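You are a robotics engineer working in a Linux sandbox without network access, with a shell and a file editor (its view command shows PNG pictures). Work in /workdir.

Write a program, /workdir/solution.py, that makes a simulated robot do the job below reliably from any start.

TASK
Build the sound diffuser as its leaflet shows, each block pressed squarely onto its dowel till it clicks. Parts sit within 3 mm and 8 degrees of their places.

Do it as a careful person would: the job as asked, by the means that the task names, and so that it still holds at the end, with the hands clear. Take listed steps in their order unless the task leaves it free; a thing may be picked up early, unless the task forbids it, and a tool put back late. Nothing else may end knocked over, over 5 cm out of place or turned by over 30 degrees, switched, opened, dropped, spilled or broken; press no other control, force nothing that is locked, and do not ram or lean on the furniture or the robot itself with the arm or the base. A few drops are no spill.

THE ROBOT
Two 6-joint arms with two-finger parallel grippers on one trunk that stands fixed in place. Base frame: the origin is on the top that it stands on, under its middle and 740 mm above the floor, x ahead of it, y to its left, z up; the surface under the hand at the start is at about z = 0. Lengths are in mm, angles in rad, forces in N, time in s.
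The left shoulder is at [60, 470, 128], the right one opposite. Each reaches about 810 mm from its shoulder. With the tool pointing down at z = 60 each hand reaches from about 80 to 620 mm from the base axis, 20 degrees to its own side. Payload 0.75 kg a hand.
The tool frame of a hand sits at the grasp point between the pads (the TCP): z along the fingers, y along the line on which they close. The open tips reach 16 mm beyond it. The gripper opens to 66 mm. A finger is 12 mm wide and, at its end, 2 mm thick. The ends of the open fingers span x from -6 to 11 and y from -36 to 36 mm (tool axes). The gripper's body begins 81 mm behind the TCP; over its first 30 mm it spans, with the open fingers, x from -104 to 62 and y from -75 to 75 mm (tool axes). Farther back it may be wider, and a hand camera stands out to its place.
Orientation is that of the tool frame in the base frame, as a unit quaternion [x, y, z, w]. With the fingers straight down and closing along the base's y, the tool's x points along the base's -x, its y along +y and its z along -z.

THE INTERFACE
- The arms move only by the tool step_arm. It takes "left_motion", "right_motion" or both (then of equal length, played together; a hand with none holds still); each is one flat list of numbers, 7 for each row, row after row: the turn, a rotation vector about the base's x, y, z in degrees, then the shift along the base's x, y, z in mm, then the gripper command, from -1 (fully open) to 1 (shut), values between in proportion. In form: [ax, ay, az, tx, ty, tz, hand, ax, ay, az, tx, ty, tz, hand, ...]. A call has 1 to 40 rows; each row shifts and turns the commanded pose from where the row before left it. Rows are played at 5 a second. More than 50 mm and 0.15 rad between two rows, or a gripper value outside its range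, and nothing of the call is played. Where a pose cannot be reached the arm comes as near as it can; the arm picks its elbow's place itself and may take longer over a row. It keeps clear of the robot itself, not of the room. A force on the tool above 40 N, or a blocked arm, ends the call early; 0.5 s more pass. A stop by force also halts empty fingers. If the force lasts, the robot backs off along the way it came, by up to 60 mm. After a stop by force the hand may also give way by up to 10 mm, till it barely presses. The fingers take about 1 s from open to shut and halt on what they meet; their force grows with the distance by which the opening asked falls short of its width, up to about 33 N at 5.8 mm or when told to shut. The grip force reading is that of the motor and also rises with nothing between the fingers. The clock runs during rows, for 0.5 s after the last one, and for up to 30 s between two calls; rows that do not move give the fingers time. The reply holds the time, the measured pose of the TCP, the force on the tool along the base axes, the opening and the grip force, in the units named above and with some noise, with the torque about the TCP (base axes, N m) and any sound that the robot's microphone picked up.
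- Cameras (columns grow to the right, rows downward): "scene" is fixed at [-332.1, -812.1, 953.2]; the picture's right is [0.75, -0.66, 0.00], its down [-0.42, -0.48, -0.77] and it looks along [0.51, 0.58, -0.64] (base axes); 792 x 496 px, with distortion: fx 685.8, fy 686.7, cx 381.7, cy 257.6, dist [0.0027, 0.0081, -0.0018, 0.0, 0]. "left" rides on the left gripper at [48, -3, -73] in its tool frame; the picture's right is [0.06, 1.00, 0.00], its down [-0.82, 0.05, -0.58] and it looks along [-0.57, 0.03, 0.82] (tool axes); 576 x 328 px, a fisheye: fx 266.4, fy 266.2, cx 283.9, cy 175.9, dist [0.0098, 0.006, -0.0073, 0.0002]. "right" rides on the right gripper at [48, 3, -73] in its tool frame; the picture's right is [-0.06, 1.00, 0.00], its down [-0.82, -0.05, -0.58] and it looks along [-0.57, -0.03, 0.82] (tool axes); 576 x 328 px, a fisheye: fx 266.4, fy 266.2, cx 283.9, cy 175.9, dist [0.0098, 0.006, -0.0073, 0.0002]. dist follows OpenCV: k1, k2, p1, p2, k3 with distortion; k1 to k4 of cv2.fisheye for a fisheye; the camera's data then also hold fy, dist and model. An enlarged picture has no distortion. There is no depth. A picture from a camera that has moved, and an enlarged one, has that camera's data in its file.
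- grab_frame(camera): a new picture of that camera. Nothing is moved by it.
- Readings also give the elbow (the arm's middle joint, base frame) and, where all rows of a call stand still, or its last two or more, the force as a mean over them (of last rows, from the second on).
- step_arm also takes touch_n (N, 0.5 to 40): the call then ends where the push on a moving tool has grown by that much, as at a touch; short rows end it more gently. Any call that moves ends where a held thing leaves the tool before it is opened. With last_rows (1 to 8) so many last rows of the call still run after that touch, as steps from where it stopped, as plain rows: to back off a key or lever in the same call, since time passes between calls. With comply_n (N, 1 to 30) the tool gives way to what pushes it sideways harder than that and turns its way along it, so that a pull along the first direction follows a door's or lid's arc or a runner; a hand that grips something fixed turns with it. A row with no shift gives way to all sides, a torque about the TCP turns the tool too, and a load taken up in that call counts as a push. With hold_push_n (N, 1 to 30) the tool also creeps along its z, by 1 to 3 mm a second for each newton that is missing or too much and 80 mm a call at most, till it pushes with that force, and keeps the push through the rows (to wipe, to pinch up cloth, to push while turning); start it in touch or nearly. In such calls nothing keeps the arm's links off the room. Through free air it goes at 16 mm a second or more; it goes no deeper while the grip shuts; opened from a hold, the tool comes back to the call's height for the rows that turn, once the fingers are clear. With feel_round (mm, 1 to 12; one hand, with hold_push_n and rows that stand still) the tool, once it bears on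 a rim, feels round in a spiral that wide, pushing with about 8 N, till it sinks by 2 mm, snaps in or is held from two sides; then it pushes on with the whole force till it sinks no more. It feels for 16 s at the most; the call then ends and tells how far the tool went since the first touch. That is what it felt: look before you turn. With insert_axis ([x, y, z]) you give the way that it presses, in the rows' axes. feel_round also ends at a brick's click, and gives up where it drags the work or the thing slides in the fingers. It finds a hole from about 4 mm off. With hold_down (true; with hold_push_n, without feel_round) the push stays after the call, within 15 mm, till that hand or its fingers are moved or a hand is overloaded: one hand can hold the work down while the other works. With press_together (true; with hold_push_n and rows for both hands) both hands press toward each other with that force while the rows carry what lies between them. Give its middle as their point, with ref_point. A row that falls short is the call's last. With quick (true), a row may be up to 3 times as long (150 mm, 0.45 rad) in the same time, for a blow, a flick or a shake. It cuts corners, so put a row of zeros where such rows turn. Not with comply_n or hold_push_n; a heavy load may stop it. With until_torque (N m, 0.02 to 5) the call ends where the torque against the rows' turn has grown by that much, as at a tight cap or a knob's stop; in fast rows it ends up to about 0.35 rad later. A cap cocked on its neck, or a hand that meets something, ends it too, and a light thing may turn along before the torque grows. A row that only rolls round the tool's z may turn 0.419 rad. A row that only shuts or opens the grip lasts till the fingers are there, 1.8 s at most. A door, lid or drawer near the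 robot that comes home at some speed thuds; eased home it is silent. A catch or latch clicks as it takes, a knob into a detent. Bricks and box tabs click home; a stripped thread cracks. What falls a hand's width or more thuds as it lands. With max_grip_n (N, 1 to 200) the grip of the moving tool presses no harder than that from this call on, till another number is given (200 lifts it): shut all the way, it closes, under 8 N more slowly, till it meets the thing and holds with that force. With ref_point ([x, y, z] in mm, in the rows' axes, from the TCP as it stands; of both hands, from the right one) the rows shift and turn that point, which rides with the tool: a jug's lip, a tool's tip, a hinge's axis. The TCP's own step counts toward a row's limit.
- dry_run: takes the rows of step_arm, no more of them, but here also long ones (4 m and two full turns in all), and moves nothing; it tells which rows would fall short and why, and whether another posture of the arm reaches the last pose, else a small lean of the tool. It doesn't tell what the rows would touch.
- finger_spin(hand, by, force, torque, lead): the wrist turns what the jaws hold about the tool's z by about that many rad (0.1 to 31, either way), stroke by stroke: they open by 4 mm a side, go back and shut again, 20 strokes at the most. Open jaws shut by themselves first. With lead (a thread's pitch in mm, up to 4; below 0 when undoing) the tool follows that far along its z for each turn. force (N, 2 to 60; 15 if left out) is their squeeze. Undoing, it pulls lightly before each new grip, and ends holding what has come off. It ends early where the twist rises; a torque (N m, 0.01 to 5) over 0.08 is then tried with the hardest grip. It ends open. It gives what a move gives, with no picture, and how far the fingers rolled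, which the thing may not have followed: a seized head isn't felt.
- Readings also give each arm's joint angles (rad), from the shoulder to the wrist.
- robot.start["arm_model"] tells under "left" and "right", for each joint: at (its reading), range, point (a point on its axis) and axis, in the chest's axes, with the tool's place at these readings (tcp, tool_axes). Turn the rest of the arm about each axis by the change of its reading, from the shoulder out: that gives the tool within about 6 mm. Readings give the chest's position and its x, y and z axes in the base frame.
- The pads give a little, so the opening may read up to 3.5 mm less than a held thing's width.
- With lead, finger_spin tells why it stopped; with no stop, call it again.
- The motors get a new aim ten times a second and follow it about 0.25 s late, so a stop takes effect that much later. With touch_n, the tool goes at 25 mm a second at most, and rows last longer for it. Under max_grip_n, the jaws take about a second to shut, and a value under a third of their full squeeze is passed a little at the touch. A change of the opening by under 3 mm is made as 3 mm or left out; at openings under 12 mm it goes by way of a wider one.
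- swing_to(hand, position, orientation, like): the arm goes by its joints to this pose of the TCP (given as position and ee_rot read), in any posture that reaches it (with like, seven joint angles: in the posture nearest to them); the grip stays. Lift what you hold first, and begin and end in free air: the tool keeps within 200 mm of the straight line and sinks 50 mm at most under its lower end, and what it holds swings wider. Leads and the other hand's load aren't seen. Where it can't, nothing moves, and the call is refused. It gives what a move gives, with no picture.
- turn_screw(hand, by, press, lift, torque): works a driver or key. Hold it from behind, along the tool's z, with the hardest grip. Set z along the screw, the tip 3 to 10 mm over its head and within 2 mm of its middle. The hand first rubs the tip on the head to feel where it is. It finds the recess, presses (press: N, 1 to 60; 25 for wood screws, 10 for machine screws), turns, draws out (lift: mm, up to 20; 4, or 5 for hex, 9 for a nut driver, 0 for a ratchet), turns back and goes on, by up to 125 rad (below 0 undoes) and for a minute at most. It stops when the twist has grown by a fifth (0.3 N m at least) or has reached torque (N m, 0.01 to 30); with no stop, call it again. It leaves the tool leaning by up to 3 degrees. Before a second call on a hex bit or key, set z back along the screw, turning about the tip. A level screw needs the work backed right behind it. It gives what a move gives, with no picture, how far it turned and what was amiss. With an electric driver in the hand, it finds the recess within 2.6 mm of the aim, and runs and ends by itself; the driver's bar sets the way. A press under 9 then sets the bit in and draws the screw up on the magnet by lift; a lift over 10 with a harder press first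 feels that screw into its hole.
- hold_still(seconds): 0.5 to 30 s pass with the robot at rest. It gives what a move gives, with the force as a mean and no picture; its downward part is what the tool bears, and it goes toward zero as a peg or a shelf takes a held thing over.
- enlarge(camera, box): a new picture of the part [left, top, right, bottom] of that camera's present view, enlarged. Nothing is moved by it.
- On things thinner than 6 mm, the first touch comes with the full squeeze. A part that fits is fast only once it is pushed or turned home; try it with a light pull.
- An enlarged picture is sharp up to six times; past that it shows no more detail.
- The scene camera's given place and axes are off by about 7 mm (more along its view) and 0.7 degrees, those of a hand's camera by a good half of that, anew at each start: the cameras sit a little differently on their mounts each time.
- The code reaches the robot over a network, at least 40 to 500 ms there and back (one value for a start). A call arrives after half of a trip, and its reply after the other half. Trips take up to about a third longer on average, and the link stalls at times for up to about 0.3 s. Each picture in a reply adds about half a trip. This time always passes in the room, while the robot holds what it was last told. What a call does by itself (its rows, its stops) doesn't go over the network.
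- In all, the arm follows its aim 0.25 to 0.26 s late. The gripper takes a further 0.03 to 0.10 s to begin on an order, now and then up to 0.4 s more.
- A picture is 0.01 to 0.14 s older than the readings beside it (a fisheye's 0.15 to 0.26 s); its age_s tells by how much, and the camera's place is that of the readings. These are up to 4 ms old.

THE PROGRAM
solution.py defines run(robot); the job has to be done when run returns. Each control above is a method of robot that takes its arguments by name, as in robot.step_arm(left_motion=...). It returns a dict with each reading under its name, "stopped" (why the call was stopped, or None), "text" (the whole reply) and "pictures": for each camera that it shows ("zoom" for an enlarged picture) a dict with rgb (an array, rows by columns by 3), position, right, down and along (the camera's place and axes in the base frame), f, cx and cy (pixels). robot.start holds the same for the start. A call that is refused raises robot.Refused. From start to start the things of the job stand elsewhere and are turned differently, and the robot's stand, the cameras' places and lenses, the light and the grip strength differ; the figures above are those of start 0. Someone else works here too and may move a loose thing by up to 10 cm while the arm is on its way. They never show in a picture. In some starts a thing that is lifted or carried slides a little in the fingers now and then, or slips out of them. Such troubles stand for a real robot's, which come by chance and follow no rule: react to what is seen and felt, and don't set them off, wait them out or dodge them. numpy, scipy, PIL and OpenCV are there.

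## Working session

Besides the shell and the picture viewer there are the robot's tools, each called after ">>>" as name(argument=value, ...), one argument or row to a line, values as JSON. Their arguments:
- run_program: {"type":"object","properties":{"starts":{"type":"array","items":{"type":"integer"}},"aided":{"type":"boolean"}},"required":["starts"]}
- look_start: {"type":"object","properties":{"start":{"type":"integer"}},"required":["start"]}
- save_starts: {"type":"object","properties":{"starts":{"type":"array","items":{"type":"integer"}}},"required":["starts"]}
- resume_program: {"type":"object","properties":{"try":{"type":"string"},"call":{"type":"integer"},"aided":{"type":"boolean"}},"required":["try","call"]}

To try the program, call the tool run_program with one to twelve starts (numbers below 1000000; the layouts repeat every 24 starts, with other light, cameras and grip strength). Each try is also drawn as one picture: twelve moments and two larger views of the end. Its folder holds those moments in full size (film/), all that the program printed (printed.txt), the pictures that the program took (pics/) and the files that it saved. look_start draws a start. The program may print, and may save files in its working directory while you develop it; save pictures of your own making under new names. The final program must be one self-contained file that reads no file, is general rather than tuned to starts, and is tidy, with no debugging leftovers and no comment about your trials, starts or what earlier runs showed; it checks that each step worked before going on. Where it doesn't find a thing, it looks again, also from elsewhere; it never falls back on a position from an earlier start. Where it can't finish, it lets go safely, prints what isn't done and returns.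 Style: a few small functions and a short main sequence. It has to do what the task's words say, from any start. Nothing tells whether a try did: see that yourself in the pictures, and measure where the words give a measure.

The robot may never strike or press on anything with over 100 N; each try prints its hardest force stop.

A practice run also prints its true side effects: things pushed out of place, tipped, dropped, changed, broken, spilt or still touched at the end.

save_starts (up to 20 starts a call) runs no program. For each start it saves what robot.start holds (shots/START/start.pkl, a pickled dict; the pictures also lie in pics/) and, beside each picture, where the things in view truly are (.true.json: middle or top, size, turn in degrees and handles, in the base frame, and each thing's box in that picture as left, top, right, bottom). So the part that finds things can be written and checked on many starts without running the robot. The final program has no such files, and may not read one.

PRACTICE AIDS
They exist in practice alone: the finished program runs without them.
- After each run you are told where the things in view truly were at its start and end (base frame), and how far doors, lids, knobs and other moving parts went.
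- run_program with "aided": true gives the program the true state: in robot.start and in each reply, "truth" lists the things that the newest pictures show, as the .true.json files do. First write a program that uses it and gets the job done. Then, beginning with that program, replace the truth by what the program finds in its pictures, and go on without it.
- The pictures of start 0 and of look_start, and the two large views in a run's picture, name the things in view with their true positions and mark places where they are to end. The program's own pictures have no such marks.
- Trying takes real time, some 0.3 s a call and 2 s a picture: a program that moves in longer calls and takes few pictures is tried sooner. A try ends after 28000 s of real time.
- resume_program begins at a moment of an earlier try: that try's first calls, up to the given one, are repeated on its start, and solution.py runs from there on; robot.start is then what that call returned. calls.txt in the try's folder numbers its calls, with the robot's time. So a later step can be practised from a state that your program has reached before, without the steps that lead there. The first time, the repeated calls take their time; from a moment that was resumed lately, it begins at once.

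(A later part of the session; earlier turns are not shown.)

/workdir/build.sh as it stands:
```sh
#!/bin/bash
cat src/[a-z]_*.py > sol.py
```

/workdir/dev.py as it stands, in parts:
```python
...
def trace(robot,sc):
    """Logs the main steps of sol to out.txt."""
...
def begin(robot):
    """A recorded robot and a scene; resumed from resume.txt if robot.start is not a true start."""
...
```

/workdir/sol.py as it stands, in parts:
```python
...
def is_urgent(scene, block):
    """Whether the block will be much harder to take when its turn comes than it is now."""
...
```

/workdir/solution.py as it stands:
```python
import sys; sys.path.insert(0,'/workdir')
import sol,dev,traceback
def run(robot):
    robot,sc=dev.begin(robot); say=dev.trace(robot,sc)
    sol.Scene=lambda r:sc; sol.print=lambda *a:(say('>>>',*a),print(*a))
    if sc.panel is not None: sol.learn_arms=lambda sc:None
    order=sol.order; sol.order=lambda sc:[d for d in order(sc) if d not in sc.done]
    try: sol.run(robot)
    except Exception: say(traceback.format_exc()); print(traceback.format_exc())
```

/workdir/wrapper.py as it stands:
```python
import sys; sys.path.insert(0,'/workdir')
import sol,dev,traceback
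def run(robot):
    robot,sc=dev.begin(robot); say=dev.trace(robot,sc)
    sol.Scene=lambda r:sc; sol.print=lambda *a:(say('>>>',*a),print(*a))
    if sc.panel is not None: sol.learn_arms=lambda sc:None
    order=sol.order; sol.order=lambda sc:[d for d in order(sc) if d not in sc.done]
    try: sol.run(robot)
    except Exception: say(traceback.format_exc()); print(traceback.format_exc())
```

```bash
cd /workdir; cat src/g_survey.py src/h_plan.py
```

```text
# ---------------------------------------------------------------- getting to know the table

def spread_out(q, count, first):
    """Some of the postures, as unlike as can be, in an order that keeps the ways short."""
    weighted, chosen = q * (2, 2, 1, 1.5, 2, 0.5), []
    distance = norm(weighted - weighted.mean(0), axis=1)
    for _ in range(min(count, len(q))):
        chosen.append(distance.argmax())
        new = norm(weighted - weighted[chosen[-1]], axis=1)
        distance = np.minimum(distance, new) if len(chosen) > 1 else new
    tour = [first]
    while chosen:
        chosen.sort(key=lambda i: np.abs(q[i] - tour[-1]).max())
        tour.append(q[chosen.pop(0)])
    return tour[1:]


def sight_dowels(scene, view, sightings):
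    """Adds the view's dowels, if it shows them, to the calibration."""
    known = scene.panel is not None
    found = find_dowels(view, scene.panel[:3, 3] if known else (380, 0), 220 if known else 340)
    if found:
        panel, pixels, clear = found
        if known and panel[:3, 0] @ scene.panel[:3, 0] < 0:
            panel, pixels, clear = panel @ frame(rot(Z * np.pi)), pixels[::-1], clear[::-1]
        sightings.append((view, pixels, clear))
        scene.panel, misfit = calibrate(scene.arms, scene.panel if known else panel, sightings)
        if misfit > 2 and len(sightings) > 3:
            del sightings[np.argmin([calibrate(scene.arms, scene.panel, sightings[:i] + sightings[i + 1:])[1]
                                     for i in range(len(sightings))])]
            scene.panel, _ = calibrate(scene.arms, scene.panel, sightings)
    return bool(found)


def learn_arm(scene, arm, sightings):
    """Looks at the bare panel from many sides, to learn how the arm's readings err."""
    for y in (-40, 90, -150):
        if scene.panel is None:
            target = (380, -y * arm.sign, MAT)
            sight_dowels(scene, look_from(scene, arm, (320, (60 - y) * arm.sign, 370), target), sightings)
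    if scene.panel is None:
        raise Trouble("the panel is nowhere to be seen")
    middle = scene.panel[:3, 3]
    eyes = [middle + distance * rot(Z * around * DEG) @ rot(Y * lean * DEG) @ Z
            for distance in (250, 330) for lean in (12, 28, 42) for around in range(0, 360, 30)]
    q, _ = vantages(scene, arm, eyes, middle, np.arange(-3, 3, 0.5))
    far, _ = vantages(scene, arm, np.array([(200, 430, 380), (400, 380, 380)]) * (1, arm.sign, 1), middle, (0, 0.7, -0.7))
    for posture in [*spread_out(q, 8, arm.q), *spread_out(far, 2, arm.q)]:
        travel(scene, arm, posture)
        sight_dowels(scene, look(arm, apply(scene.panel, DOWELS * (1.3, 2.1, 1)), 20), sightings)
    if sum(view.arm is arm for view, _, _ in sightings) < 4:
        raise Trouble("the %s camera does not show the dowels" % arm.side)
    for view, _, _ in sightings:
        view.update()
    if sum(label_lead(view, scene.panel) for view, _, _ in sightings) < 0:
        scene.panel = scene.panel @ frame(rot(Z * np.pi))
        sightings[:] = [(view, pixels[::-1], clear[::-1]) for view, pixels, clear in sightings]


def learn_arms(scene):
    sightings = []
    for arm in scene.arms:
        learn_arm(scene, arm, sightings)


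# Places for the left hand's camera, and what it faces from each.
STATIONS = [((260, 110), (250, 90)), ((220, 120), (385, 150)), ((380, 160), (425, 220)), ((410, 330), (430, 330)),
            ((340, 480), (415, 380)), ((290, 360), (260, 380)), ((200, 430), (380, 380)), ((150, 260), (370, 260))]
MORE_STATIONS = [((130, 170), (140, 90)), ((250, 200), (130, 200)), ((330, 40), (400, 20)), ((300, 520), (300, 560)),
                 ((400, 470), (440, 540))]


def overview(scene, stations):
    """Pictures of the table by both hands' cameras."""
    return [look_from(scene, arm, np.array((*eye, 380)) * (1, arm.sign, 1), np.array((*target, 30)) * (1, arm.sign, 1))
            for arm in scene.arms for eye, target in stations]


def find_shelf(views):
    """The frame of the shelf's lower front edge: a long line on which all views agree at its height."""
    def strength(yaw):
        points = apply(frame(rot(Z * yaw)), plane((440, -450), (620, 450), 0.0, 2.0))
        return sum(level_maps(views, points + Z * z, [])[0].mean(0) * w for z, w in ((SHELF, 1), (SHELF + 16, 0.5)))

    yaws = span(3, 0.5) * DEG
    scores = np.array([strength(yaw) for yaw in yaws])
    i, j = np.unravel_index(scores.argmax(), scores.shape)
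    return frame(rot(Z * yaws[i])) @ shift((440 + 2 * j, 0, SHELF))


def find_mat(scene, views):
    """The box of the grey mat, which lies square to the shelf on the green table."""
    edge = scene.shelf @ shift(-SHELF * Z)
    grid = plane((-440, -700), (20, 700), MAT, 4.0)
    points, total, count = apply(edge, grid), 0, 0.1
    for view in views:
        red, green, blue = np.moveaxis(view.colours(points), -1, 0)
        seen = view.sees(points.reshape(-1, 3), scene.obstacles()).reshape(green.shape)
        total, count = total + seen * np.clip(green - (red + blue) / 2 - 0.05, -0.07, 0.07), count + seen
    outside = (np.abs(plane((-180, -448), (181, 449), 0, 4.0)) - MAT_SIZE / 2)[..., :2].max(-1)
    score = cv2.filter2D(total / count, -1, np.sign(outside) * (np.abs(outside) < 24), borderType=cv2.BORDER_CONSTANT)
    middle = grid.reshape(-1, 3)[score.argmax()] - MAT / 2 * Z
    return edge @ box(middle - MAT_SIZE / 2, middle + MAT_SIZE / 2)


def find_panel(scene, views):
    """Finds the panel again, wherever it has got to, with the blocks that are on it."""
    points = plane((60, -500), (600, 500), scene.panel[2, 3] - DOWEL_HEIGHT, 4.0)
    poses = [scene.panel]
    for _, place, yaw in rectangles(points, level_maps(views, points, ["wood"]), (270, 190), 2):
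        turn = rot(Z * yaw) @ rot(Z * np.pi * (rot(Z * yaw)[:, 0] @ scene.panel[:3, 0] < 0))
        poses.append(frame(turn, place + Z * DOWEL_HEIGHT) @ shift(-BOARD[:3, 3] * (1, 1, 0)))
    pose, quality = max((fit_panel(scene, views, pose, 7) for pose in poses), key=lambda fit: fit[1])
    if quality < 0.25:
        raise Trouble("the panel is not to be seen")
    scene.slide_panel(pose)


def survey(scene):
    """Looks over the whole table for the loose blocks; if some are not on the mat, also around and above it."""
    views = overview(scene, STATIONS)
    if scene.mat is None:
        scene.shelf = find_shelf(views)
    else:
        find_panel(scene, views)
    fixed = [*scene.panel @ scene.built(), *scene.fixtures()]
    wanted = [colour for dowel, colour in enumerate(COLOURS) if dowel not in scene.done]
    scene.blocks = find_blocks(views, fixed, wanted, [MAT], 0.17)
    if scene.mat is None:
        scene.mat = find_mat(scene, views)
    for block in scene.blocks:
        wanted.remove(block.colour)
    if wanted:
        tips = scene.panel[2, 3]
        grounds = [0, MAT, 18, tips - DOWEL_HEIGHT, tips, *(tips - DOWEL_HEIGHT + length for length in LENGTH.values())]
        scene.blocks += find_blocks(views + overview(scene, MORE_STATIONS), fixed + [b.solid for b in scene.blocks],
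                                    wanted, grounds, 0.07)


# ---------------------------------------------------------------- close looks

def fit_panel(scene, views, pose, reach):
    """The panel's pose and how well it fits, from its edges, its free dowels and the blocks on it."""
    def sight(pose):
        boxes, found = pose @ scene.built(), []
        for view in views:
            others = [*boxes, *furniture(scene.shelf), *(block.solid for block in scene.blocks)]
            others += [view.tool @ view.arm.grasp @ view.arm.held.shape] if view.arm.held else []
            found += [(view, *outline(view, shape, others)) for shape in boxes]
            tips = apply(pose, np.delete(DOWELS, scene.done, 0) - 1.5 * Z)
            outward, rims = np.tile(CIRCLE[::2], (len(tips), 1)), (tips[:, None] + 4 * CIRCLE[::2]).reshape(-1, 3)
            far = view.sees(rims, others) & (np.sum((rims - view.eye) * outward, 1) > -25)
            found.append((view, rims[far], np.cross(Z, outward[far])))
        return found

    search = steps_over(x=span(reach, 1), y=span(reach, 1), z=span(3, 1.5), rz=span(reach // 2, 0.5) * DEG)
    return fit_edges(sight, pose, np.eye(3), search, [0.005, 0.005, 0.01, 2, 2, 2], 2 * reach + 2)


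def refit(scene, block, view, reach):
    """The block as a close picture shows it, or None if it does not. Its colour may be washed out or in shade."""
    seen, rest = Block(block.colour, block.pose), scene.obstacles(but=[block])
    quality = fit_resting(seen, [view], rest, reach)
    return seen if quality * max(colour_share(seen, [view], rest), quality) > 0.22 else None


def confirm(scene, block, view):
    """Refits a block, and those next to it, to a close picture."""
    for other in scene.blocks:
        seen = norm(other.place - block.place) < 140 and refit(scene, other, view, 7 if other is block else 4)
        if seen:
            other.pose = seen.pose
        elif other is block:
            raise Trouble("the %s block is no longer where it was" % block.colour)


def end_vantages(scene, block, sign):
    """Postures from which the camera sees one end of the block: worth, arm, joint angles, that end."""
    face = block.end(sign)
    ways = np.array([rot(Z * around * DEG) @ rot(Y * lean * DEG) @ Z
                     for lean in (10, 25, 35, 45, 55) for around in range(0, 360, 20)])
    facing, ring, obstacles = sign * ways @ face[:3, 2], apply(face, CIRCLE[::4] * 13), scene.obstacles(but=[block])
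    for distance in (190, 280):
        eyes = face[:3, 3] + distance * ways
        good = [f > 0.3 and not hidden(eye, ring, obstacles).any() for eye, f in zip(eyes, facing)]
        for arm in scene.arms if any(good) else ():
            q, index = vantages(scene, arm, eyes[good], face[:3, 3], np.arange(-3, 3, 0.5))
            worth = facing[good][index] - distance / 2000 - 0.05 * norm(q - arm.q, axis=1)
            if len(q):
                yield worth.max(), arm, q[worth.argmax()], sign


def find_hole(scene, block):
    """Looks at the block's ends till it is plain which has the hole, and turns its frame to suit."""
    choices, evidence = [*end_vantages(scene, block, 1), *end_vantages(scene, block, -1)], 0.0
    while choices and abs(evidence) < 1:
        _, arm, q, sign = choices.pop(np.argmax([choice[0] for choice in choices]))
        travel(scene, arm, q)
        view = look(arm, apply(block.solid, CORNERS), 8)
        seen = refit(scene, block, view, 6)
        if seen:
            evidence -= sign * (hole_score(view, seen.end(sign)) - 0.11) / 0.07
            choices = [choice for choice in choices if choice[3] != sign]
    block.sure = abs(evidence) >= 1
    if evidence < 0 or (not evidence and block.pose[2, 2] < -0.7):
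        block.pose = block.pose @ frame(rot(X * np.pi))

# ---------------------------------------------------------------- planning

QUARTERS = frame(rot(Z * np.arange(4)[:, None] * np.pi / 2))
# Where there is no room to take a block squarely, the fingers right it as they shut. These are the degrees by
# which the hand may lean, with the mm by which it then keeps aside and back, and those by which it may be twisted.
LEANS = [(0, 0, 0), (0, 0, 8), *((s * lean, -s * aside, back) for s in (-1, 1) for lean, aside, back in (
    (12, 0, 0), (12, 2, 10), (18, 3, 14), (23, 1, 6), (25, 3.5, 14), (28, -2, 8), (32, -2, 12), (36, -2, 12)))]
TWISTS = [0, -12, 12, -24, 24, -34, 34]
AWKWARD = 8.0       # the cost from which on a block is rather pushed to a better place first
BUILDING_ROOM = box((-118, -72, -DOWEL_HEIGHT), (118, 72, 200))


def holds(block):
    """Tool poses in the block's frame in which the fingers can hold it, and a cost for each."""
    half, poses, costs = block.length / 2, [], []
    for pitch in range(-165, 181, 15):
        depths = {16: 0.0, 36: 0.1, 2 * half - 16: 0.1} if half > 15 else {15: 0.0}
        if abs(pitch) <= 45:
            depths.update({10: 0.05, 5: 0.3, 2: 0.7})
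        for depth, cost in depths.items():
            poses.append(frame(upright(0, pitch * DEG), Z * (half - depth)) @ shift(-5 * Z))
            costs.append(cost)
    poses = np.array(poses)
    fits = clearance(poses[:, None] @ np.array(HAND), [block.shape]) > 12
    return poses[fits], np.array(costs)[fits]


def bite(block, tools):
    """For tool poses that close along the block's y, how far the pads come onto the side that they cover less."""
    way, pads = tools[..., None, :3, 1], np.swapaxes(tools[..., :3, :] @ [[2.5] * 3, [0] * 3, [16, 8, 0], [1] * 3], -1, -2)
    spots = np.array([pads + way * (y - pads[..., 1:2]) / way[..., 1:2] for y in (-SIDE / 2, SIDE / 2)])
    return (np.array([SIDE, block.length]) / 2 - np.abs(spots[..., ::2])).min(-1).max(-1).min(0)


def rate(scene, arms, tools, obstacles, lift=45.0, opening=52.0):
    """For each arm, the cost of having its open hand at each of the poses, and of lifting it from there."""
    cost = np.full((len(arms), *tools.shape[:-2]), np.inf)
    down = tools[..., 2, 2] < -0.2
    tools = tools[down]
    spare = np.array([np.minimum(arm.solve(tools)[1], arm.solve(shift(lift * Z) @ tools)[1]) for arm in arms])
    room, value = np.zeros(len(tools)), np.maximum(0.6 - 4 * spare, 0) ** 2
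    for part in np.array_split(np.flatnonzero(spare.max(0) > 0), len(tools) // 2000 + 1):
        if len(part):
            boxes = tools[part, None] @ gripper(opening)
            room[part] = clearance(boxes, obstacles, 12)
            value[:, part] += 2 * (clearance(boxes[:, -len(HAND):], scene.clutter(), 1) < 0)
    for failed, tool in scene.failures:
        alike = (norm(tools[:, :3, 3] - tool[:3, 3], axis=1) < 45) & (np.sum(tools[:, :3, :3] * tool[:3, :3], (1, 2)) > 2.8)
        value += 1.5 * np.outer([arm is failed for arm in arms], alike)
    value += 0.4 * np.arccos(-np.maximum(tools[:, 2, 2], -1)) ** 2 + ((12 - room) / 10) ** 2
    cost[:, down] = np.where((spare > 0) & (room > 1), value, np.inf)
    return cost


def headroom(scene, dowel):
    """How far above its seat a block is clear of the dowels and of the blocks around it."""
    near = [LENGTH[COLOURS[other]] for other in scene.done if norm(DOWELS[other] - DOWELS[dowel]) < 1.5 * PITCH]
    return max([DOWEL_HEIGHT, *near]) + 12


def rate_seat(scene, arms, tools, dowel, obstacles):
    """As rate; the camera has to see the block's side, and an upright hand presses best."""
    tilt = np.arcsin(tools[..., 2, 0]) / DEG
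    return rate(scene, arms, tools, obstacles, headroom(scene, dowel)) + np.where((tilt < 12) & (tilt > -52), (tilt / 32) ** 2, np.inf)


def stopovers(scene, block):
    """Poses in which the block could be set down, standing or lying, at the roomiest level places."""
    def inside(points):
        return (MAT_SIZE / 2 - np.abs(apply(inv(scene.mat_frame), points)))[..., :2].min(-1)

    spots, obstacles = apply(scene.mat_frame, plane((-330, -385), (130, 390), 0.0, 22.0).reshape(-1, 3)), scene.obstacles(but=[block])
    edge, spots[:, 2] = np.abs(inside(spots)), MAT * (inside(spots) > 0)
    room = clearance(shift(spots)[:, None] @ box((-1, -1, 5), (1, 1, 110)), obstacles, 130)
    worth, poses = np.where((spots[:, 0] > 150) & (edge > 40) & (room > 50), room + np.minimum(edge, 70), 0), []
    while worth.max() > 0 and len(poses) < 300:
        spot = spots[worth.argmax()]
        poses += [frame(rot(Z * yaw * DEG), spot + Z * block.length / 2) for yaw in (0, 30, 60)]
        for yaw in range(0, 360, 30):
            lying = frame(rot(Z * yaw * DEG) @ rot(Y * np.pi / 2), spot + Z * SIDE / 2)
            level = np.all(inside(apply(lying @ block.shape, CORNERS)) * np.sign(inside(spot)) > 10)
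            poses += [lying] * int(level and gaps((lying @ block.shape)[None], obstacles).min() > 15)
        worth[norm((spots - spot)[:, :2], axis=1) < (40 if abs(spot[1]) < 100 else 90)] = 0
    return np.reshape(poses, (-1, 4, 4))


class Plan:
    """What it costs to get a block to its dowel (with None: just to get it out of the way)."""

    def __init__(self, scene, block, dowel):
        self.scene, self.block, self.dowel = scene, block, dowel
        self.obstacles = scene.surroundings(but=[block])
        self.holds, self.extra = holds(block)
        self.places = stopovers(scene, block)
        turned = QUARTERS[:, None] @ self.holds
        stops = rate(scene, scene.arms, self.places[:, None, None] @ turned, self.obstacles).min(2)
        if dowel is None:
            self.resting = 9.0 * (norm(self.places[:, :3, 3] - block.place, axis=1) < 100)
            self.holding = (stops + self.resting[:, None]).min(1, initial=np.inf)
        else:
            self.holding = direct = rate_seat(scene, scene.arms, self.goal @ turned, dowel, self.obstacles).min(1)
            for _ in range(4):
                self.resting = 1 + (stops + (self.holding + self.extra)[:, None]).min((0, 2))
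                self.holding = np.minimum(direct, (stops + self.resting[:, None]).min(1, initial=np.inf))

    @property
    def goal(self):
        return self.scene.panel @ seat(self.dowel)

    def pick(self):
        """The best way to take the block, or None."""
        block, best, onward = self.block, None, (self.holding + self.extra)[:, None]
        for twist, (lean, aside, back) in itertools.product(TWISTS, LEANS):
            penalty = (lean / 12) ** 2 + back / 12 + (twist / 10) ** 2
            if best and best.cost <= penalty + onward.min():
                continue
            tools = block.pose @ QUARTERS[:, None] @ self.holds @ frame(rot(X * lean * DEG)) @ shift((0, aside, -back))
            tools[..., :3, :3] = rot(Z * twist * DEG) @ tools[..., :3, :3]
            cost = rate(self.scene, self.scene.arms, tools, self.obstacles, opening=52 + abs(twist) / 3) + onward + penalty
            cost[:, bite(block, inv(block.pose @ QUARTERS[:, None]) @ tools) < 5] = np.inf
            for a, k, g in ranked(cost, 30):
                if best and best.cost <= cost[a, k, g]:
                    break
                pivot = shift(tools[k, g, :3, 3])
                swung = pivot @ frame(rot(Z * twist * DEG), 5 * Z) @ inv(pivot) @ block.solid
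                move = (not twist or gaps(swung[None], self.obstacles).min() > -2) and approach(
                    self.scene.arms[a], tools[k, g], block.solid, self.obstacles)
                if move:
                    best, move.cost = move, cost[a, k, g]
        return best

    def shove(self):
        """For a block that fixed things hem in: a push by the shut fingers toward where it is easily taken, or None."""
        def easy(pose):
            pick = Plan(self.scene.bare(), Block(self.block.colour, pose), None).pick()
            return pick and pick.cost < AWKWARD

        block, halves = self.block, self.block.solid[:3, :3].T
        height, sides = np.abs(halves[:, 2]).sum(), [s * half for half in halves for s in (-1, 1) if abs(half[2]) < 8]
        if height > 28 or easy(block.pose):
            return None
        for distance, turn, side in itertools.product((30, 70, 120, 170), (0, -8 * DEG, 8 * DEG), sides):
            spot, heading = block.place + side + height * Z, np.arctan2(-side[1], -side[0]) + turn
            way = rot(Z * heading) @ X
            path = shift(np.outer(np.linspace(0, distance, 6), way))
            poses = path @ frame(rot(Z * turn), spot) @ shift(-spot) @ block.pose
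            if clearance((shift(6 * Z) @ poses[1:] @ block.shape)[:, None], self.obstacles).min() < 0:
                continue
            tools = frame([upright(heading + yaw * DEG, pitch * DEG) for yaw in (-90, 90) for pitch in range(-45, 46, 15)],
                          spot - 20 * way) @ shift(4 * Z)
            cost = (rate(self.scene, self.scene.arms, path[:, None] @ tools, self.obstacles, opening=0)
                    + rate(self.scene, self.scene.arms, path[:, None] @ tools @ shift(-60 * Z), self.obstacles, 0, 66)).max(1)
            for a, i in ranked(cost, 1):
                if easy(poses[-1]):
                    return Move(self.scene.arms[a], tools[i], -60 * tools[i, :3, 2], 0, AWKWARD + cost[a, i], distance * way)
        return None

    def choices(self, arm):
        """Tool poses in which the held block is home or at a stopover, the best first, and whether it is home."""
        tools = self.places[:, None] @ QUARTERS @ inv(arm.grasp)
        cost = rate(self.scene, [arm], tools, self.obstacles)[0] + np.minimum(self.resting, 50)[:, None]
        if self.dowel is not None and self.block.sure and not arm.askew:
            seats = (self.goal @ QUARTERS @ inv(arm.grasp))[None]
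            tools, cost = np.r_[tools, seats], np.r_[cost, rate_seat(self.scene, [arm], seats, self.dowel, self.obstacles)[0]]
        return [(tools[i, k], i == len(self.places)) for i, k in ranked(cost)]

    def makeshifts(self, arm):
        """For a block that has slid in the fingers: tool poses in which it rests on an edge, the flattest first."""
        turns = frame([upright(yaw * DEG, pitch * DEG) for yaw in range(0, 360, 45) for pitch in range(-40, 41, 20)])
        boxes = turns[:, None] @ np.r_[gripper(66), [arm.grasp @ self.block.shape]]
        depth = np.abs(boxes[..., 2, :3]).sum(-1) - boxes[..., 2, 3]
        drop = np.maximum(depth[:, :-1].max(1) + 5 - depth[:, -1], 0)
        spots = self.places[self.places[:, 2, 2] > 0.9][::3, :3, 3] - Z * self.block.length / 2
        tools = shift(spots[:, None] + (depth[:, -1] + drop)[:, None] * Z) @ turns
        tilt = np.arccos(np.minimum(np.abs((turns @ arm.grasp)[:, 2, :3]).max(1), 1))
        cost = rate(self.scene, [arm], tools, self.obstacles)[0] + 6 * tilt + drop / 4
        return [(tools[i, k], False) for i, k in ranked(cost)]

    def put(self, arm):
        """The best way to put the held block down; one with no hover goes to the seat."""
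        for options in self.choices, self.makeshifts:
            for tool, home in options(arm):
                move = Move(arm, tool, None, 56) if home else approach(arm, tool, tool @ arm.grasp @ self.block.shape, self.obstacles)
                if move:
                    return move
        raise Trouble("no place for the %s block" % self.block.colour)


def ranked(cost, most=100):
    order = np.argsort(cost, axis=None)[:most]
    return zip(*np.unravel_index(order[np.isfinite(cost.ravel()[order])], cost.shape))


@dataclass
class Move:
    arm: Arm
    tool: np.ndarray            # where the hand takes the block or lets it go
    hover: np.ndarray           # from there to where it is clear
    opening: float
    cost: float = 0.0
    slide: tuple = (0, 0, 0)    # how the block is pushed over the table, if it is not taken


def approach(arm, tool, solid, obstacles):
    """How wide the hand opens at a pose, and the way by which it and the block come and go."""
    openings = np.arange(50, 67, 2.0)
    hands = np.array([gripper(opening) for opening in openings])
    room = clearance(tool @ hands, obstacles)
    for way, length in itertools.product((Z, Z - 0.5 * X, -tool[:3, 2], Z - 1.2 * X), (60, 45)):
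        way = way - tool[:3, 1] * (way @ tool[:3, 1])
        hover = length * way / norm(way)
        steps = shift(np.linspace(0, 1, 8)[:, None] * hover)
        margin = np.minimum(room, clearance((steps @ tool)[:, None, None] @ hands, [solid]).min(0))
        best = (margin + openings / 100).argmax()
        hand = clearance((steps @ tool)[:, None] @ hands[best], obstacles)
        load = clearance((steps @ solid)[:, None], obstacles)
        if (min(margin[best], hand.min()) > 1 and hand.min() > min(hand[0] - 1.5, 4) and load.min() > min(load[0], 0) - 1
                and load[-1] > 0 and arm.solve(steps @ tool)[1].min() > 0):
            return Move(arm, tool, hover, openings[best])


def choose(scene, blocks, dowel):
    """The plan and the first move for whichever of the blocks is easiest, or None."""
    plans = [Plan(scene, block, dowel) for block in blocks]
    options = [(plan, move) for plan in plans for move in [plan.pick()] if move]
    if all(move.cost > AWKWARD for _, move in options):
        options += [(plan, move) for plan in plans for move in [plan.shove()] if move]
    return min(options, key=lambda option: option[1].cost, default=None)


def in_the_way(scene, blocks):
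    """The other loose blocks that keep the hand from these."""
    choices = [choice for block in blocks for choice in [choose(scene.bare(), [block], None)] if choice]
    swept = np.array([shift(step) @ np.r_[move.tool @ gripper(move.opening), [plan.block.solid]] for plan, move in choices
                      for end in (move.hover, move.slide) for step in np.linspace(0, end, 5)])
    return [other for other in scene.blocks if choices and other not in blocks and clearance(swept, [other.solid]).min() < 8]


def is_urgent(scene, block):
    """Whether the block will be much harder to take when its turn comes than it is now."""
    if gaps(block.solid[None], scene.panel @ BUILDING_ROOM[None]).min() > 120:
        return False
    later = scene.bare()
    later.done = [dowel for dowel, colour in enumerate(COLOURS) if LENGTH[colour] <= block.length]
    now, then = (choose(state, [block], None) for state in (scene.bare(), later))
    return bool(now) and (not then or then[1].cost > now[1].cost + 4)
```

```bash
cd /workdir; cat src/i_work.py; cat ps.sh; cat p16.py; cat ed.py
```

```text
# ---------------------------------------------------------------- handling

def advance(arm, goal, way, point, stride, force=10, steer=True):
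    """Goes to the pose in strides against `way`. Returns how far short of it a point of the tool was held up."""
    def height():
        return (apply(arm.pose, point) - apply(goal, point)) @ way

    owed = 0.0
    for _ in range(40):
        before = height()
        if before < 1.0:
            break
        step = min(max(before if before < 1.4 * stride else stride, 2.0), 15 - owed)
        arm.creep(shift(way * (before - step)) @ goal if steer else shift(-way * step) @ arm.pose, point)
        made = before - height()
        owed = max(0.5 * owed if made > 0.6 * step else owed + step - made, 0)
        if (owed > 7 and made < 1) or arm.push @ way > (force if made < 0.6 * step else 20):
            arm.play([[0, 0, 0, *way * max(owed - 2, 0)], STILL])
            return height()
    return 0.0


def steady(arm, goal, point, within=0.7):
    """Brings a point of the tool plumb over or under its place in the pose."""
    for _ in range(5):
        off = apply(arm.pose, point) - apply(goal, point)
        if norm(off[:2]) < within and norm(between(arm.pose, goal)[:3]) < 0.9 * DEG:
            break
        arm.creep(shift(Z * (off[2] - 0.3)) @ goal, point)


@contextmanager
def withdrawal(arm, way):
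    """However the steps within end, the hand then comes back along the way as far as it went."""
    start = arm.pose[:3, 3] @ way
    try:
        yield
    finally:
        if start - arm.pose[:3, 3] @ way > 3:
            arm.line(shift(way * (start - arm.pose[:3, 3] @ way)) @ arm.pose)


def check_hold(arm):
    """Makes sure that the block is still in the fingers, and tells whether a picture shows how it sits there."""
    if arm.opening < SIDE - 4:
        raise Trouble("the %s block has slipped out of the fingers" % arm.held.colour)
    return fit_held(arm, look(arm, apply(arm.pose @ arm.grasp @ arm.held.shape, CORNERS), 24)) > 0.4


def check_panel(scene, arm):
    """The panel's pose as this arm finds it from where it stands."""
    panel, quality = fit_panel(scene, [look(arm, apply(scene.panel @ BOARD, CORNERS))], scene.panel, 5)
    if quality < 0.27:
        raise Trouble("the panel is no longer where it was")
    scene.slide_panel(panel)
    return panel


@contextmanager
def hand_at(scene, block, move):
    """Brings the hand to the block, as a close look shows it, for the steps within."""
    arm, hold, way = move.arm, inv(block.pose) @ move.tool, move.hover / norm(move.hover)
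    if abs(arm.opening - move.opening) > 1.5:
        arm.fingers(move.opening)
    travel(scene, arm, arm.solve(shift(move.hover) @ move.tool)[0])
    confirm(scene, block, look(arm, apply(block.pose, CORNERS * 70)))
    tool = block.pose @ hold
    with scene.attempt(arm, move.tool), withdrawal(arm, way):
        arm.creep(shift(move.hover - 2 * way) @ tool, TIPS)
        if advance(arm, tool, way, TIPS, 10) > 3:
            raise Trouble("the fingers met something at the %s block" % block.colour)
        yield tool


def take(scene, block, move):
    """Takes hold of the block and lifts it clear."""
    arm = move.arm
    with hand_at(scene, block, move):
        arm.fingers(0)
        if not -4 < arm.opening - SIDE < 14:
            arm.fingers(move.opening)
            raise Trouble("the fingers missed the %s block" % block.colour)
        arm.held, arm.grasp, block.urgent = block, inv(arm.pose) @ block.pose, False
        scene.blocks.remove(block)
    with scene.attempt(arm, move.tool):
        check_hold(arm)


def push(scene, block, move):
    """Slides the block over the table, by no more than is safe without another look."""
    arm, way, scene.stale = move.arm, move.slide / norm(move.slide), True
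    distance = min(norm(move.slide), 90)
    with hand_at(scene, block, move) as tool:
        short = advance(arm, shift((distance + 10) * way) @ tool, -way, TIPS, 10)
        arm.line(shift(-6 * way) @ arm.pose)
        block.pose = shift((distance - short) * way) @ block.pose
        if short > distance / 2:
            raise Trouble("the %s block does not slide" % block.colour)


def let_go(scene, arm, opening):
    arm.held.pose = arm.pose @ arm.grasp
    scene.blocks.append(arm.held)
    arm.held = None
    arm.fingers(opening)


def set_down(scene, move):
    """Sets the held block down at a stopover."""
    arm, block, way = move.arm, move.arm.held, move.hover / norm(move.hover)
    place = move.tool @ arm.grasp
    travel(scene, arm, arm.solve(shift(move.hover) @ move.tool)[0])
    sure = check_hold(arm)
    tool, middle = place @ inv(arm.grasp), arm.grasp[:3, 3]
    with withdrawal(arm, way):
        if not advance(arm, shift(6 * way) @ tool, way, middle, 10 if sure else 5):
            advance(arm, shift(-14 * Z) @ tool, Z, middle, 3)
        height = apply(arm.pose, middle)[2] - place[2, 3]
        if sure and height > 8 and scene.setbacks < 3:
            scene.blocks.append(Block(block.colour, place))     # stands for the unknown thing till the next look
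            raise Trouble("something is in the way under the %s block" % block.colour)
        let_go(scene, arm, move.opening)
    block.pose = frame(place[:3, :3], (*block.place[:2], place[2, 3]))
    scene.stale = not (sure and abs(height) < 6 and np.abs(place[2, :3]).max() > 0.999)


def lower_onto_dowel(scene, arm, dowel, home):
    """Threads the held block between its neighbours and onto its dowel. Tells whether that worked."""
    tool, foot = home @ inv(arm.grasp), apply(arm.grasp, -Z * arm.held.length / 2)
    ledges = {DOWEL_HEIGHT: np.zeros(3)}
    for other in scene.done:
        away = scene.panel[:3, :3] @ (DOWELS[dowel] - DOWELS[other]) / PITCH
        if norm(away) < 1.5:
            level = LENGTH[COLOURS[other]]
            ledges[level] = ledges.get(level, 0) + 1.2 * away * (norm(away) < 1.1)
    offsets = [np.zeros(3), *(2.2 * rot(Z * DEG * around) @ X for around in (0, 180, 60, 240, 120, 300))]
    for level in sorted(ledges, reverse=True):
        while offsets:
            goal = shift(ledges[level] + offsets[0]) @ tool
            if advance(arm, shift(Z * (level + 4)) @ goal, Z, foot, 12) > 2:
                return False
            steady(arm, goal, foot)
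            if advance(arm, shift(Z * (level - 5)) @ goal, Z, foot, 3, 14) < 1.5:
                break
            offsets.pop(0)
            arm.line(shift(9 * Z) @ arm.pose)
    if offsets:
        advance(arm, tool, Z, foot, 4, 15, steer=False)
    return bool(offsets)


def press_home(arm, point, level, forces):
    """Presses a point of the tool down to a level, ever harder till the block clicks.

    The block may sit askew, so the hand rocks it through upright."""
    across = np.cross(arm.pose[:3, 1], Z)
    with suppress(Trouble):
        for force, side in itertools.product(forces, (0, 0.2, -0.2)):
            if arm.clicked or apply(arm.pose, point)[2] < level - 5:
                break
            arm.press(force * (side * across - Z), point, 6 if side < 0 else 3)
        if arm.strain.any():
            arm.press(0 * Z, point)


def note_seated(scene, block, dowel):
    scene.blocks.remove(block)
    scene.done.append(dowel)


def seat_block(scene, move, dowel):
    """Puts the held block on its dowel and presses it till it clicks."""
    arm, block = move.arm, move.arm.held
    turn, foot = frame(np.rint((inv(scene.panel) @ move.tool @ arm.grasp)[:3, :3])), -Z * block.length / 2
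    arm.clicked = False
    travel(scene, arm, arm.solve(shift(headroom(scene, dowel) * Z) @ move.tool)[0])
    for _ in range(3):
        if not check_hold(arm):
            raise Trouble("the %s block does not show in the fingers" % block.colour)
        home = check_panel(scene, arm) @ seat(dowel) @ turn
        with withdrawal(arm, Z):
            if lower_onto_dowel(scene, arm, dowel, home):
                press_home(arm, apply(arm.grasp, foot), apply(home, foot)[2], (14, 20, 25))
                if not arm.clicked and check_hold(arm) and (arm.pose @ arm.grasp - home)[2, 3] > 7:
                    break
                let_go(scene, arm, move.opening)
                block.pose = scene.panel @ seat(dowel)
                if arm.clicked:
                    note_seated(scene, block, dowel)
                arm.line(shift(Z * (block.end(1)[2, 3] - arm.pose[2, 3] + 36)) @ arm.pose)
                return
    block.sure = False
    raise Trouble("the %s block does not go onto its dowel" % block.colour)


def press_again(scene, block, dowel):
    """Presses with the fingertips on the top of a block that is on its dowel but has not clicked."""
    top = (scene.panel @ seat(dowel))[:3, 3] + Z * block.length / 2
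    tools = np.array([frame(scene.panel[:3, :3] @ upright(yaw * DEG, pitch * DEG), top) @ shift(-TIPS)
                      for yaw in range(0, 360, 45) for pitch in range(-45, 46, 15)])
    cost = rate(scene, scene.arms, tools, scene.surroundings(but=[block])) + 4 * (1 + tools[:, 2, 2])
    for a, i in ranked(cost, 1):
        arm, hold = scene.arms[a], inv(scene.panel) @ tools[i]
        scene.failures.append((arm, tools[i]))
        travel(scene, arm, arm.solve(shift(40 * Z) @ tools[i])[0])
        tool, arm.clicked = check_panel(scene, arm) @ hold, False
        arm.fingers(24)
        with withdrawal(arm, Z):
            if not 9 < advance(arm, shift(-14 * Z) @ tool, Z, TIPS, 5) < 21:
                raise Trouble("the %s block is not down on its dowel" % block.colour)
            press_home(arm, TIPS, apply(tool, TIPS)[2], (14, 21, 28))
        if arm.clicked or scene.setbacks >= 4:
            scene.silent += [] if arm.clicked else [dowel]
            return note_seated(scene, block, dowel)
    raise Trouble("the %s block has not clicked" % block.colour)


# ---------------------------------------------------------------- the job

def put_down(scene, plan, arm):
    move = plan.put(arm)
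    with scene.attempt(arm, move.tool):
        if move.hover is None:
            seat_block(scene, move, plan.dowel)
        else:
            set_down(scene, move)


def next_pick(scene, blocks, dowel):
    """The plan and the pick that bring one of the blocks nearer to the dowel, or to a freer place, or None."""
    choice = choose(scene, [block for block in blocks if block.colour == COLOURS[dowel]], dowel)
    if choice and not choice[0].block.sure and not np.any(choice[1].slide):
        find_hole(scene, choice[0].block)
        choice = choose(scene, [choice[0].block], dowel)
    for _ in range(3):
        choice = choice or choose(scene, blocks, None)
        blocks = [] if choice else in_the_way(scene, blocks)
    return choice


def transfer(scene, dowel):
    """Takes a block one move nearer to the dowel: onto it, to a stopover, or another out of its way."""
    colour, place = COLOURS[dowel], (scene.panel @ seat(dowel))[:3, 3]
    strays = [block for block in scene.blocks if gaps(block.solid[None], scene.panel @ BUILDING_ROOM[None]).min() < 0]
    urgent = [block for block in scene.blocks if block.urgent and scene.setbacks < 3]
    fitting = [block for block in scene.blocks if block.colour == colour]
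    for block in fitting:
        if norm(block.place - place) < 6:
            return press_again(scene, block, dowel)
    choice = next_pick(scene, strays or urgent, dowel) or (not strays and next_pick(scene, fitting, dowel))
    if not choice:
        raise Trouble("no %s block is in sight and in reach" % (strays[0].colour if strays else colour))
    plan, move = choice
    if np.any(move.slide):
        return push(scene, plan.block, move)
    take(scene, plan.block, move)
    put_down(scene, plan, move.arm)


def empty_hands(scene):
    """Sets down what a hand still holds, and opens the fingers."""
    for arm in scene.arms:
        if arm.held:
            arm.fingers(0)
            if arm.opening > SIDE - 4:
                check_hold(arm)
                put_down(scene, Plan(scene, arm.held, None), arm)
            arm.held = None
        if arm.opening < 60:
            arm.fingers(66)


def fill(scene, dowel):
    """Gets a block home on the dowel, in as many moves as that takes. After a setback it looks anew."""
    scene.setbacks, scene.failures = 0, []
    for _ in range(20):
        try:
            if scene.stale:
                empty_hands(scene)
                survey(scene)
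                for block in scene.blocks:
                    block.urgent = is_urgent(scene, block)
                scene.stale = False
            transfer(scene, dowel)
        except Trouble as trouble:
            print("Setback:", trouble)
            scene.setbacks, scene.stale = scene.setbacks + 1, True
        if dowel in scene.done:
            return
        if scene.setbacks > 7:
            break
    raise Trouble("the %s block for row %d, place %d will not go home" % (COLOURS[dowel], dowel // 5 + 1, dowel % 5 + 1))


def order(scene):
    """The dowels in the leaflet's order of colours; of a colour, the farthest first."""
    def reach(dowel):
        return min(norm(apply(scene.panel, DOWELS[dowel]) - arm.point[0]) for arm in scene.arms)
    return sorted(range(len(DOWELS)), key=lambda dowel: (LENGTH[COLOURS[dowel]], -reach(dowel)))


def finish(scene):
    """Empties the hands, takes them clear, and tells what is not done."""
    for _ in range(3):
        with suppress(Trouble):
            empty_hands(scene)
    for arm in scene.arms:
        if arm.held:
            with suppress(Trouble), withdrawal(arm, Z):
                advance(arm, shift(-arm.pose[2, 3] * Z) @ arm.pose, Z, arm.grasp[:3, 3], 8)
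                let_go(scene, arm, 66)
    with suppress(Trouble):
        travel(scene, scene.arms[0], rest_posture(scene.arms[0]))
    for dowel, colour in enumerate(COLOURS):
        if dowel not in scene.done or dowel in scene.silent:
            print("Not done: the %s block in row %d, place %d %s." % (
                colour, dowel // 5 + 1, dowel % 5 + 1, "gave no click" if dowel in scene.done else "is not on its dowel"))
    print("%d of %d blocks have clicked home." % (len(scene.done) - len(scene.silent), len(DOWELS)))


def run(robot):
    cv2.setNumThreads(1)
    scene = Scene(robot)
    try:
        learn_arms(scene)
        for dowel in order(scene):
            fill(scene, dowel)
    except (Trouble, robot.Refused) as trouble:
        print("Giving up:", trouble)
    finish(scene)
#!/bin/bash
python3 p16.py 019_start36 019_start24 019_start49 017_start26 017_start27 017_start28 017_start29 019_start54 017_start31 017_start32 017_start33 > /tmp/u0.txt 2>&1 &
python3 p16.py 017_start34 019_start35 019_start37 015_start14 019_start39 019_start43 019_start44 017_start45 019_start46 016_start16 > /tmp/u1.txt 2>&1; wait
for f in /tmp/u0.txt /tmp/u1.txt; do awk '{n=gsub(/>/,">"); s=""; for(i=4;i<=NF;i++) if($i ~ /\*|~|!|^U/) s=s" "$i; print $1,$2,$3,n,s}' $f; done
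"""offline planner sim: p16.py run[:call] ..."""
import sys,time,os; sys.path.insert(0,'/workdir')
from sol import *; import dev,pickle,sol,glob
np.set_printoptions(suppress=True,linewidth=250,precision=1)
def load(run,n=None):
    if n is None: n=min(int(f.split('/s')[-1][:-4]) for f in glob.glob(f'runs/{run}/s[0-9]*.pkl'))
    f=open(f'runs/{run}/log.pkl','rb'); R=type('R',(),{})(); R.start=dev.unpack(pickle.load(f)[2])
    return dev.restore(Scene(R),f'runs/{run}/s{n}.pkl')
def tilt(T): return int(round(np.arcsin(T[2,0])/DEG))
out=[]
def go(sc,arm,q):
    route(sc,arm,q); arm.motors=q-arm.error[:6]
def take_(sc,b,m):
    a=m.arm; a.opening=m.opening; go(sc,a,a.solve(shift(m.hover)@m.tool)[0]); G=inv(m.tool)@b.pose
    side=G[:3,np.abs(G[1,:3]).argmax()]; side=side*np.sign(side[1]); ax=np.cross(side,Y); G=frame(rot(ax/(norm(ax)+1e-12)*np.arcsin(norm(ax))))@G; G[1,3]=0
    a.held,a.grasp,a.opening=b,G,43.2; b.urgent=False; sc.blocks.remove(b); lean=round(np.arcsin(norm(ax))/DEG)
    out.append('%s%s%s%d%s'%(a.side[0].upper(),b.colour[0] if b.colour!=cur else '','s' if b.standing else 'l',tilt(m.tool),'~%d(%.0f)'%(lean,m.cost) if lean else ''))
def down_(sc,m):
    a=m.arm; go(sc,a,a.solve(shift(m.hover)@m.tool)[0]); b=a.held; b.pose=m.tool@a.grasp; sc.blocks.append(b); a.held=None; a.opening=m.opening; out[-1]+='>%d'%tilt(m.tool)+'!'*int(np.abs(b.pose[2,:3]).max()<.999)
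def seat_(sc,m,d):
    a=m.arm; go(sc,a,a.solve(shift(headroom(sc,d)*Z)@m.tool)[0]); sc.done.append(d); a.held=None; a.opening=56; a.motors=a.solve(shift(45*Z)@m.tool)[0]-a.error[:6]
    out[-1]+='>%d'%tilt(m.tool)
def push_(sc,b,m):
    a=m.arm; a.opening=0; go(sc,a,a.solve(shift(m.hover)@m.tool)[0]); by=m.slide*min(1,90/norm(m.slide)); u=by/norm(by)
    ax=max([s*h for h in b.pose[:3,:3].T for s in (1,-1)],key=lambda h:h@u); spot=b.place-ax*norm(b.solid[:3,:3].T@ax)
    b.pose=shift(by)@frame(rot(Z*np.cross(ax,u)[2]),spot)@shift(-spot)@b.pose; a.motors=a.solve(shift(m.hover+by)@m.tool)[0]-a.error[:6]; a.opening=66; b.urgent=is_urgent(sc,b)
    out.append('!PUSH%s%s%d(%d,%d)'%(a.side[0],b.colour[0],tilt(m.tool),*m.slide[:2]))
def hole_(sc,b):
    b.sure=True
    if (b.pose[2,2]<0 if b.standing else rng.random()<.5): b.pose=b.pose@frame(rot(X*np.pi))
def sim(sc,seed=1,first=None):
    global rng,cur
    sol.push=push_; sol.take,sol.set_down,sol.seat_block,sol.find_hole=take_,down_,seat_,hole_
    rng=np.random.default_rng(seed); out.clear()
    for b in sc.blocks: b.urgent=is_urgent(sc,b); out.extend(["U"+b.colour[0]]*int(b.urgent))
    for d in [d for d in order(sc) if d not in sc.done][:first]:
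        cur=COLOURS[d]; out.append('|%s%d'%(cur[0],d)); sc.failures=[]
        try:
            for it in range(14):
                if d not in sc.done: transfer(sc,d)
            if d not in sc.done: raise Trouble('loop')
        except Trouble as t: out.append('**%s**'%t); sc.done.append(d); [setattr(a,'held',None) for a in sc.arms]
    return ' '.join(out)
if __name__=='__main__':
  for run in sys.argv[1:]:
    sc=load(*run.split(':')); t0=time.time(); s=sim(sc); print(run,len(sc.blocks),'%.0fs'%(time.time()-t0),s,flush=True)
def sub(path,*pairs):
    s=open('/workdir/src/'+path).read()
    for a,b in pairs:
        assert s.count(a)==1,(path,s.count(a),a)
        s=s.replace(a,b)
    open('/workdir/src/'+path,'w').write(s)
def cut(path,start,end,new):
    s=open('/workdir/src/'+path).read(); a=s.index(start); b=s.index(end,a+1) if end else len(s)
    open('/workdir/src/'+path,'w').write(s[:a]+new+s[b:])
```

```bash
cd /workdir; ./build.sh; echo "024_start41 s80" > resume.txt; cp wrapper.py solution.py; head -12 runs/024_start41/out.txt; sed -n 78,84p runs/024_start41/calls.txt | cut -c1-150
```

```text
46 empty_hands
80 survey 15 of 15 rss 239
80 --- dowel 5 white sim 182 real 297 cpu 31
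82  hole 0.00
82 take left white S [263.6 137.8  23.7] tilt 0/0 open 66.0 cost 0.3 grasp [ 0.  0. 15.]
84  confirm [ 0.2 -0.2  0.1 -0.3]
94  held q0.73 [ 1.7 -1.2 -0.3  0.3] gap 43.2
94 seat [382.3  10.4  56.1] tilt -2/0
96  held q0.81 [-1.5 -0.1  0.5  0.4] gap 43.2
97  panel q0.76 [-0.1 -0.  -0.   0.1 -0.2 -0.9]
107  lowered True in 10 [ 0.  -0.2 -0.   1.1  0.4  0.9]
109  press 14 calls 2 clicked True dz -1.4
78 180.3 s enlarge
79 182.7 s step_arm
80 183.0 s enlarge
81 209.1 s step_arm
82 209.5 s enlarge
83 217.8 s step_arm
84 218.1 s enlarge
```

```bash
cd /workdir; cat > solution.py <<'EOF'
import sys; sys.path.insert(0,'/workdir')
import sol,dev,traceback
def run(robot):
    robot,sc=dev.begin(robot); say=dev.trace(robot,sc)
    sol.Scene=lambda r:sc; sol.print=lambda *a:(say('>>>',*a),print(*a))
    sol.learn_arms=lambda sc:None
    for b in sc.blocks: b.urgent=sol.is_urgent(sc,b)
    order=sol.order; sol.order=lambda sc:[d for d in order(sc) if d not in sc.done][:1]
    try: sol.run(robot)
    except Exception: say(traceback.format_exc()); print(traceback.format_exc())
EOF
```

```text
(no output)
```

>>> resume_program(
  try="024_start41",
  call=80,
  aided=true,
)

```text
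start 41: the program ran to its end; ended at 394 s after 95 calls; force stops 0; side effects: none; picture: runs/025_start41/film.png
truly, at the start (base frame, mm): diffuser panel middle [375.0, -80.0, 25.0], turned -90.0 degrees; red diffuser block middle [496.0, 196.0, 31.0], turned 8.0 degrees; yellow diffuser block middle [447.0, -444.0, 34.0], turned 178.0 degrees; black diffuser block middle [499.0, 328.0, 31.0], turned 51.0 degrees; white diffuser block middle [263.0, 139.0, 24.0], turned 1.0 degrees; teal diffuser block middle [442.0, -280.0, 31.0], turned 42.0 degrees; white diffuser block middle [404.0, 217.0, 24.0], turned -140.0 degrees; black diffuser block middle [510.0, -77.0, 31.0], turned -12.0 degrees; teal diffuser block middle [305.0, 330.0, 31.0], turned 116.0 degrees; red diffuser block middle [484.0, -377.0, 31.0], turned -65.0 degrees; yellow diffuser block middle [318.0, -418.0, 34.0], turned -136.0 degrees; teal diffuser block middle [330.0, -490.0, 31.0], turned -46.0 degrees; white diffuser block middle [281.0, 231.0, 24.0], turned 144.0 degrees; yellow diffuser block middle [344.0, -262.0, 34.0], turned 176.0 degrees; black diffuser block middle [479.0, 104.0, 31.0], turned 75.0 degrees; red diffuser block middle [385.0, 99.0, 31.0], turned -13.0 degrees
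truly, at the end (base frame, mm): diffuser panel middle [375.0, -80.0, 25.0], turned -90.0 degrees; red diffuser block middle [496.0, 196.0, 31.0], turned 8.0 degrees; yellow diffuser block middle [447.0, -444.0, 34.0], turned 178.0 degrees; black diffuser block middle [499.0, 328.0, 31.0], turned 51.0 degrees; white diffuser block middle [383.0, 12.0, 42.0], turned 0.0 degrees; teal diffuser block middle [442.0, -280.0, 31.0], turned 36.0 degrees; white diffuser block middle [404.0, 217.0, 24.0], turned -140.0 degrees; black diffuser block middle [527.0, -147.0, 29.0], turned 0.0 degrees; teal diffuser block middle [305.0, 330.0, 31.0], turned 116.0 degrees; red diffuser block middle [484.0, -377.0, 31.0], turned -67.0 degrees; yellow diffuser block middle [318.0, -418.0, 34.0], turned -136.0 degrees; teal diffuser block middle [330.0, -490.0, 31.0], turned -46.0 degrees; white diffuser block middle [281.0, 231.0, 24.0], turned 144.0 degrees; yellow diffuser block middle [344.0, -262.0, 34.0], turned 176.0 degrees; black diffuser block middle [479.0, 104.0, 31.0], turned 74.0 degrees; red diffuser block middle [385.0, 99.0, 31.0], turned -14.0 degrees
Not done: the red block in row 1, place 1 is not on its dowel.
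Not done: the yellow block in row 1, place 2 is not on its dowel.
Not done: the black block in row 1, place 3 is not on its dowel.
Not done: the white block in row 1, place 4 is not on its dowel.
Not done: the teal block in row 1, place 5 is not on its dowel.
Not done: the black block in row 2, place 2 is not on its dowel.
Not done: the teal block in row 2, place 3 is not on its dowel.
Not done: the red block in row 2, place 4 is not on its dowel.
Not done: the yellow block in row 2, place 5 is not on its dowel.
Not done: the teal block in row 3, place 1 is not on its dowel.
Not done: the white block in row 3, place 2 is not on its dowel.
Not done: the yellow block in row 3, place 3 is not on its dowel.
Not done: the black block in row 3, place 4 is not on its dowel.
Not done: the red block in row 3, place 5 is not on its dowel.
1 of 15 blocks have clicked home.
```

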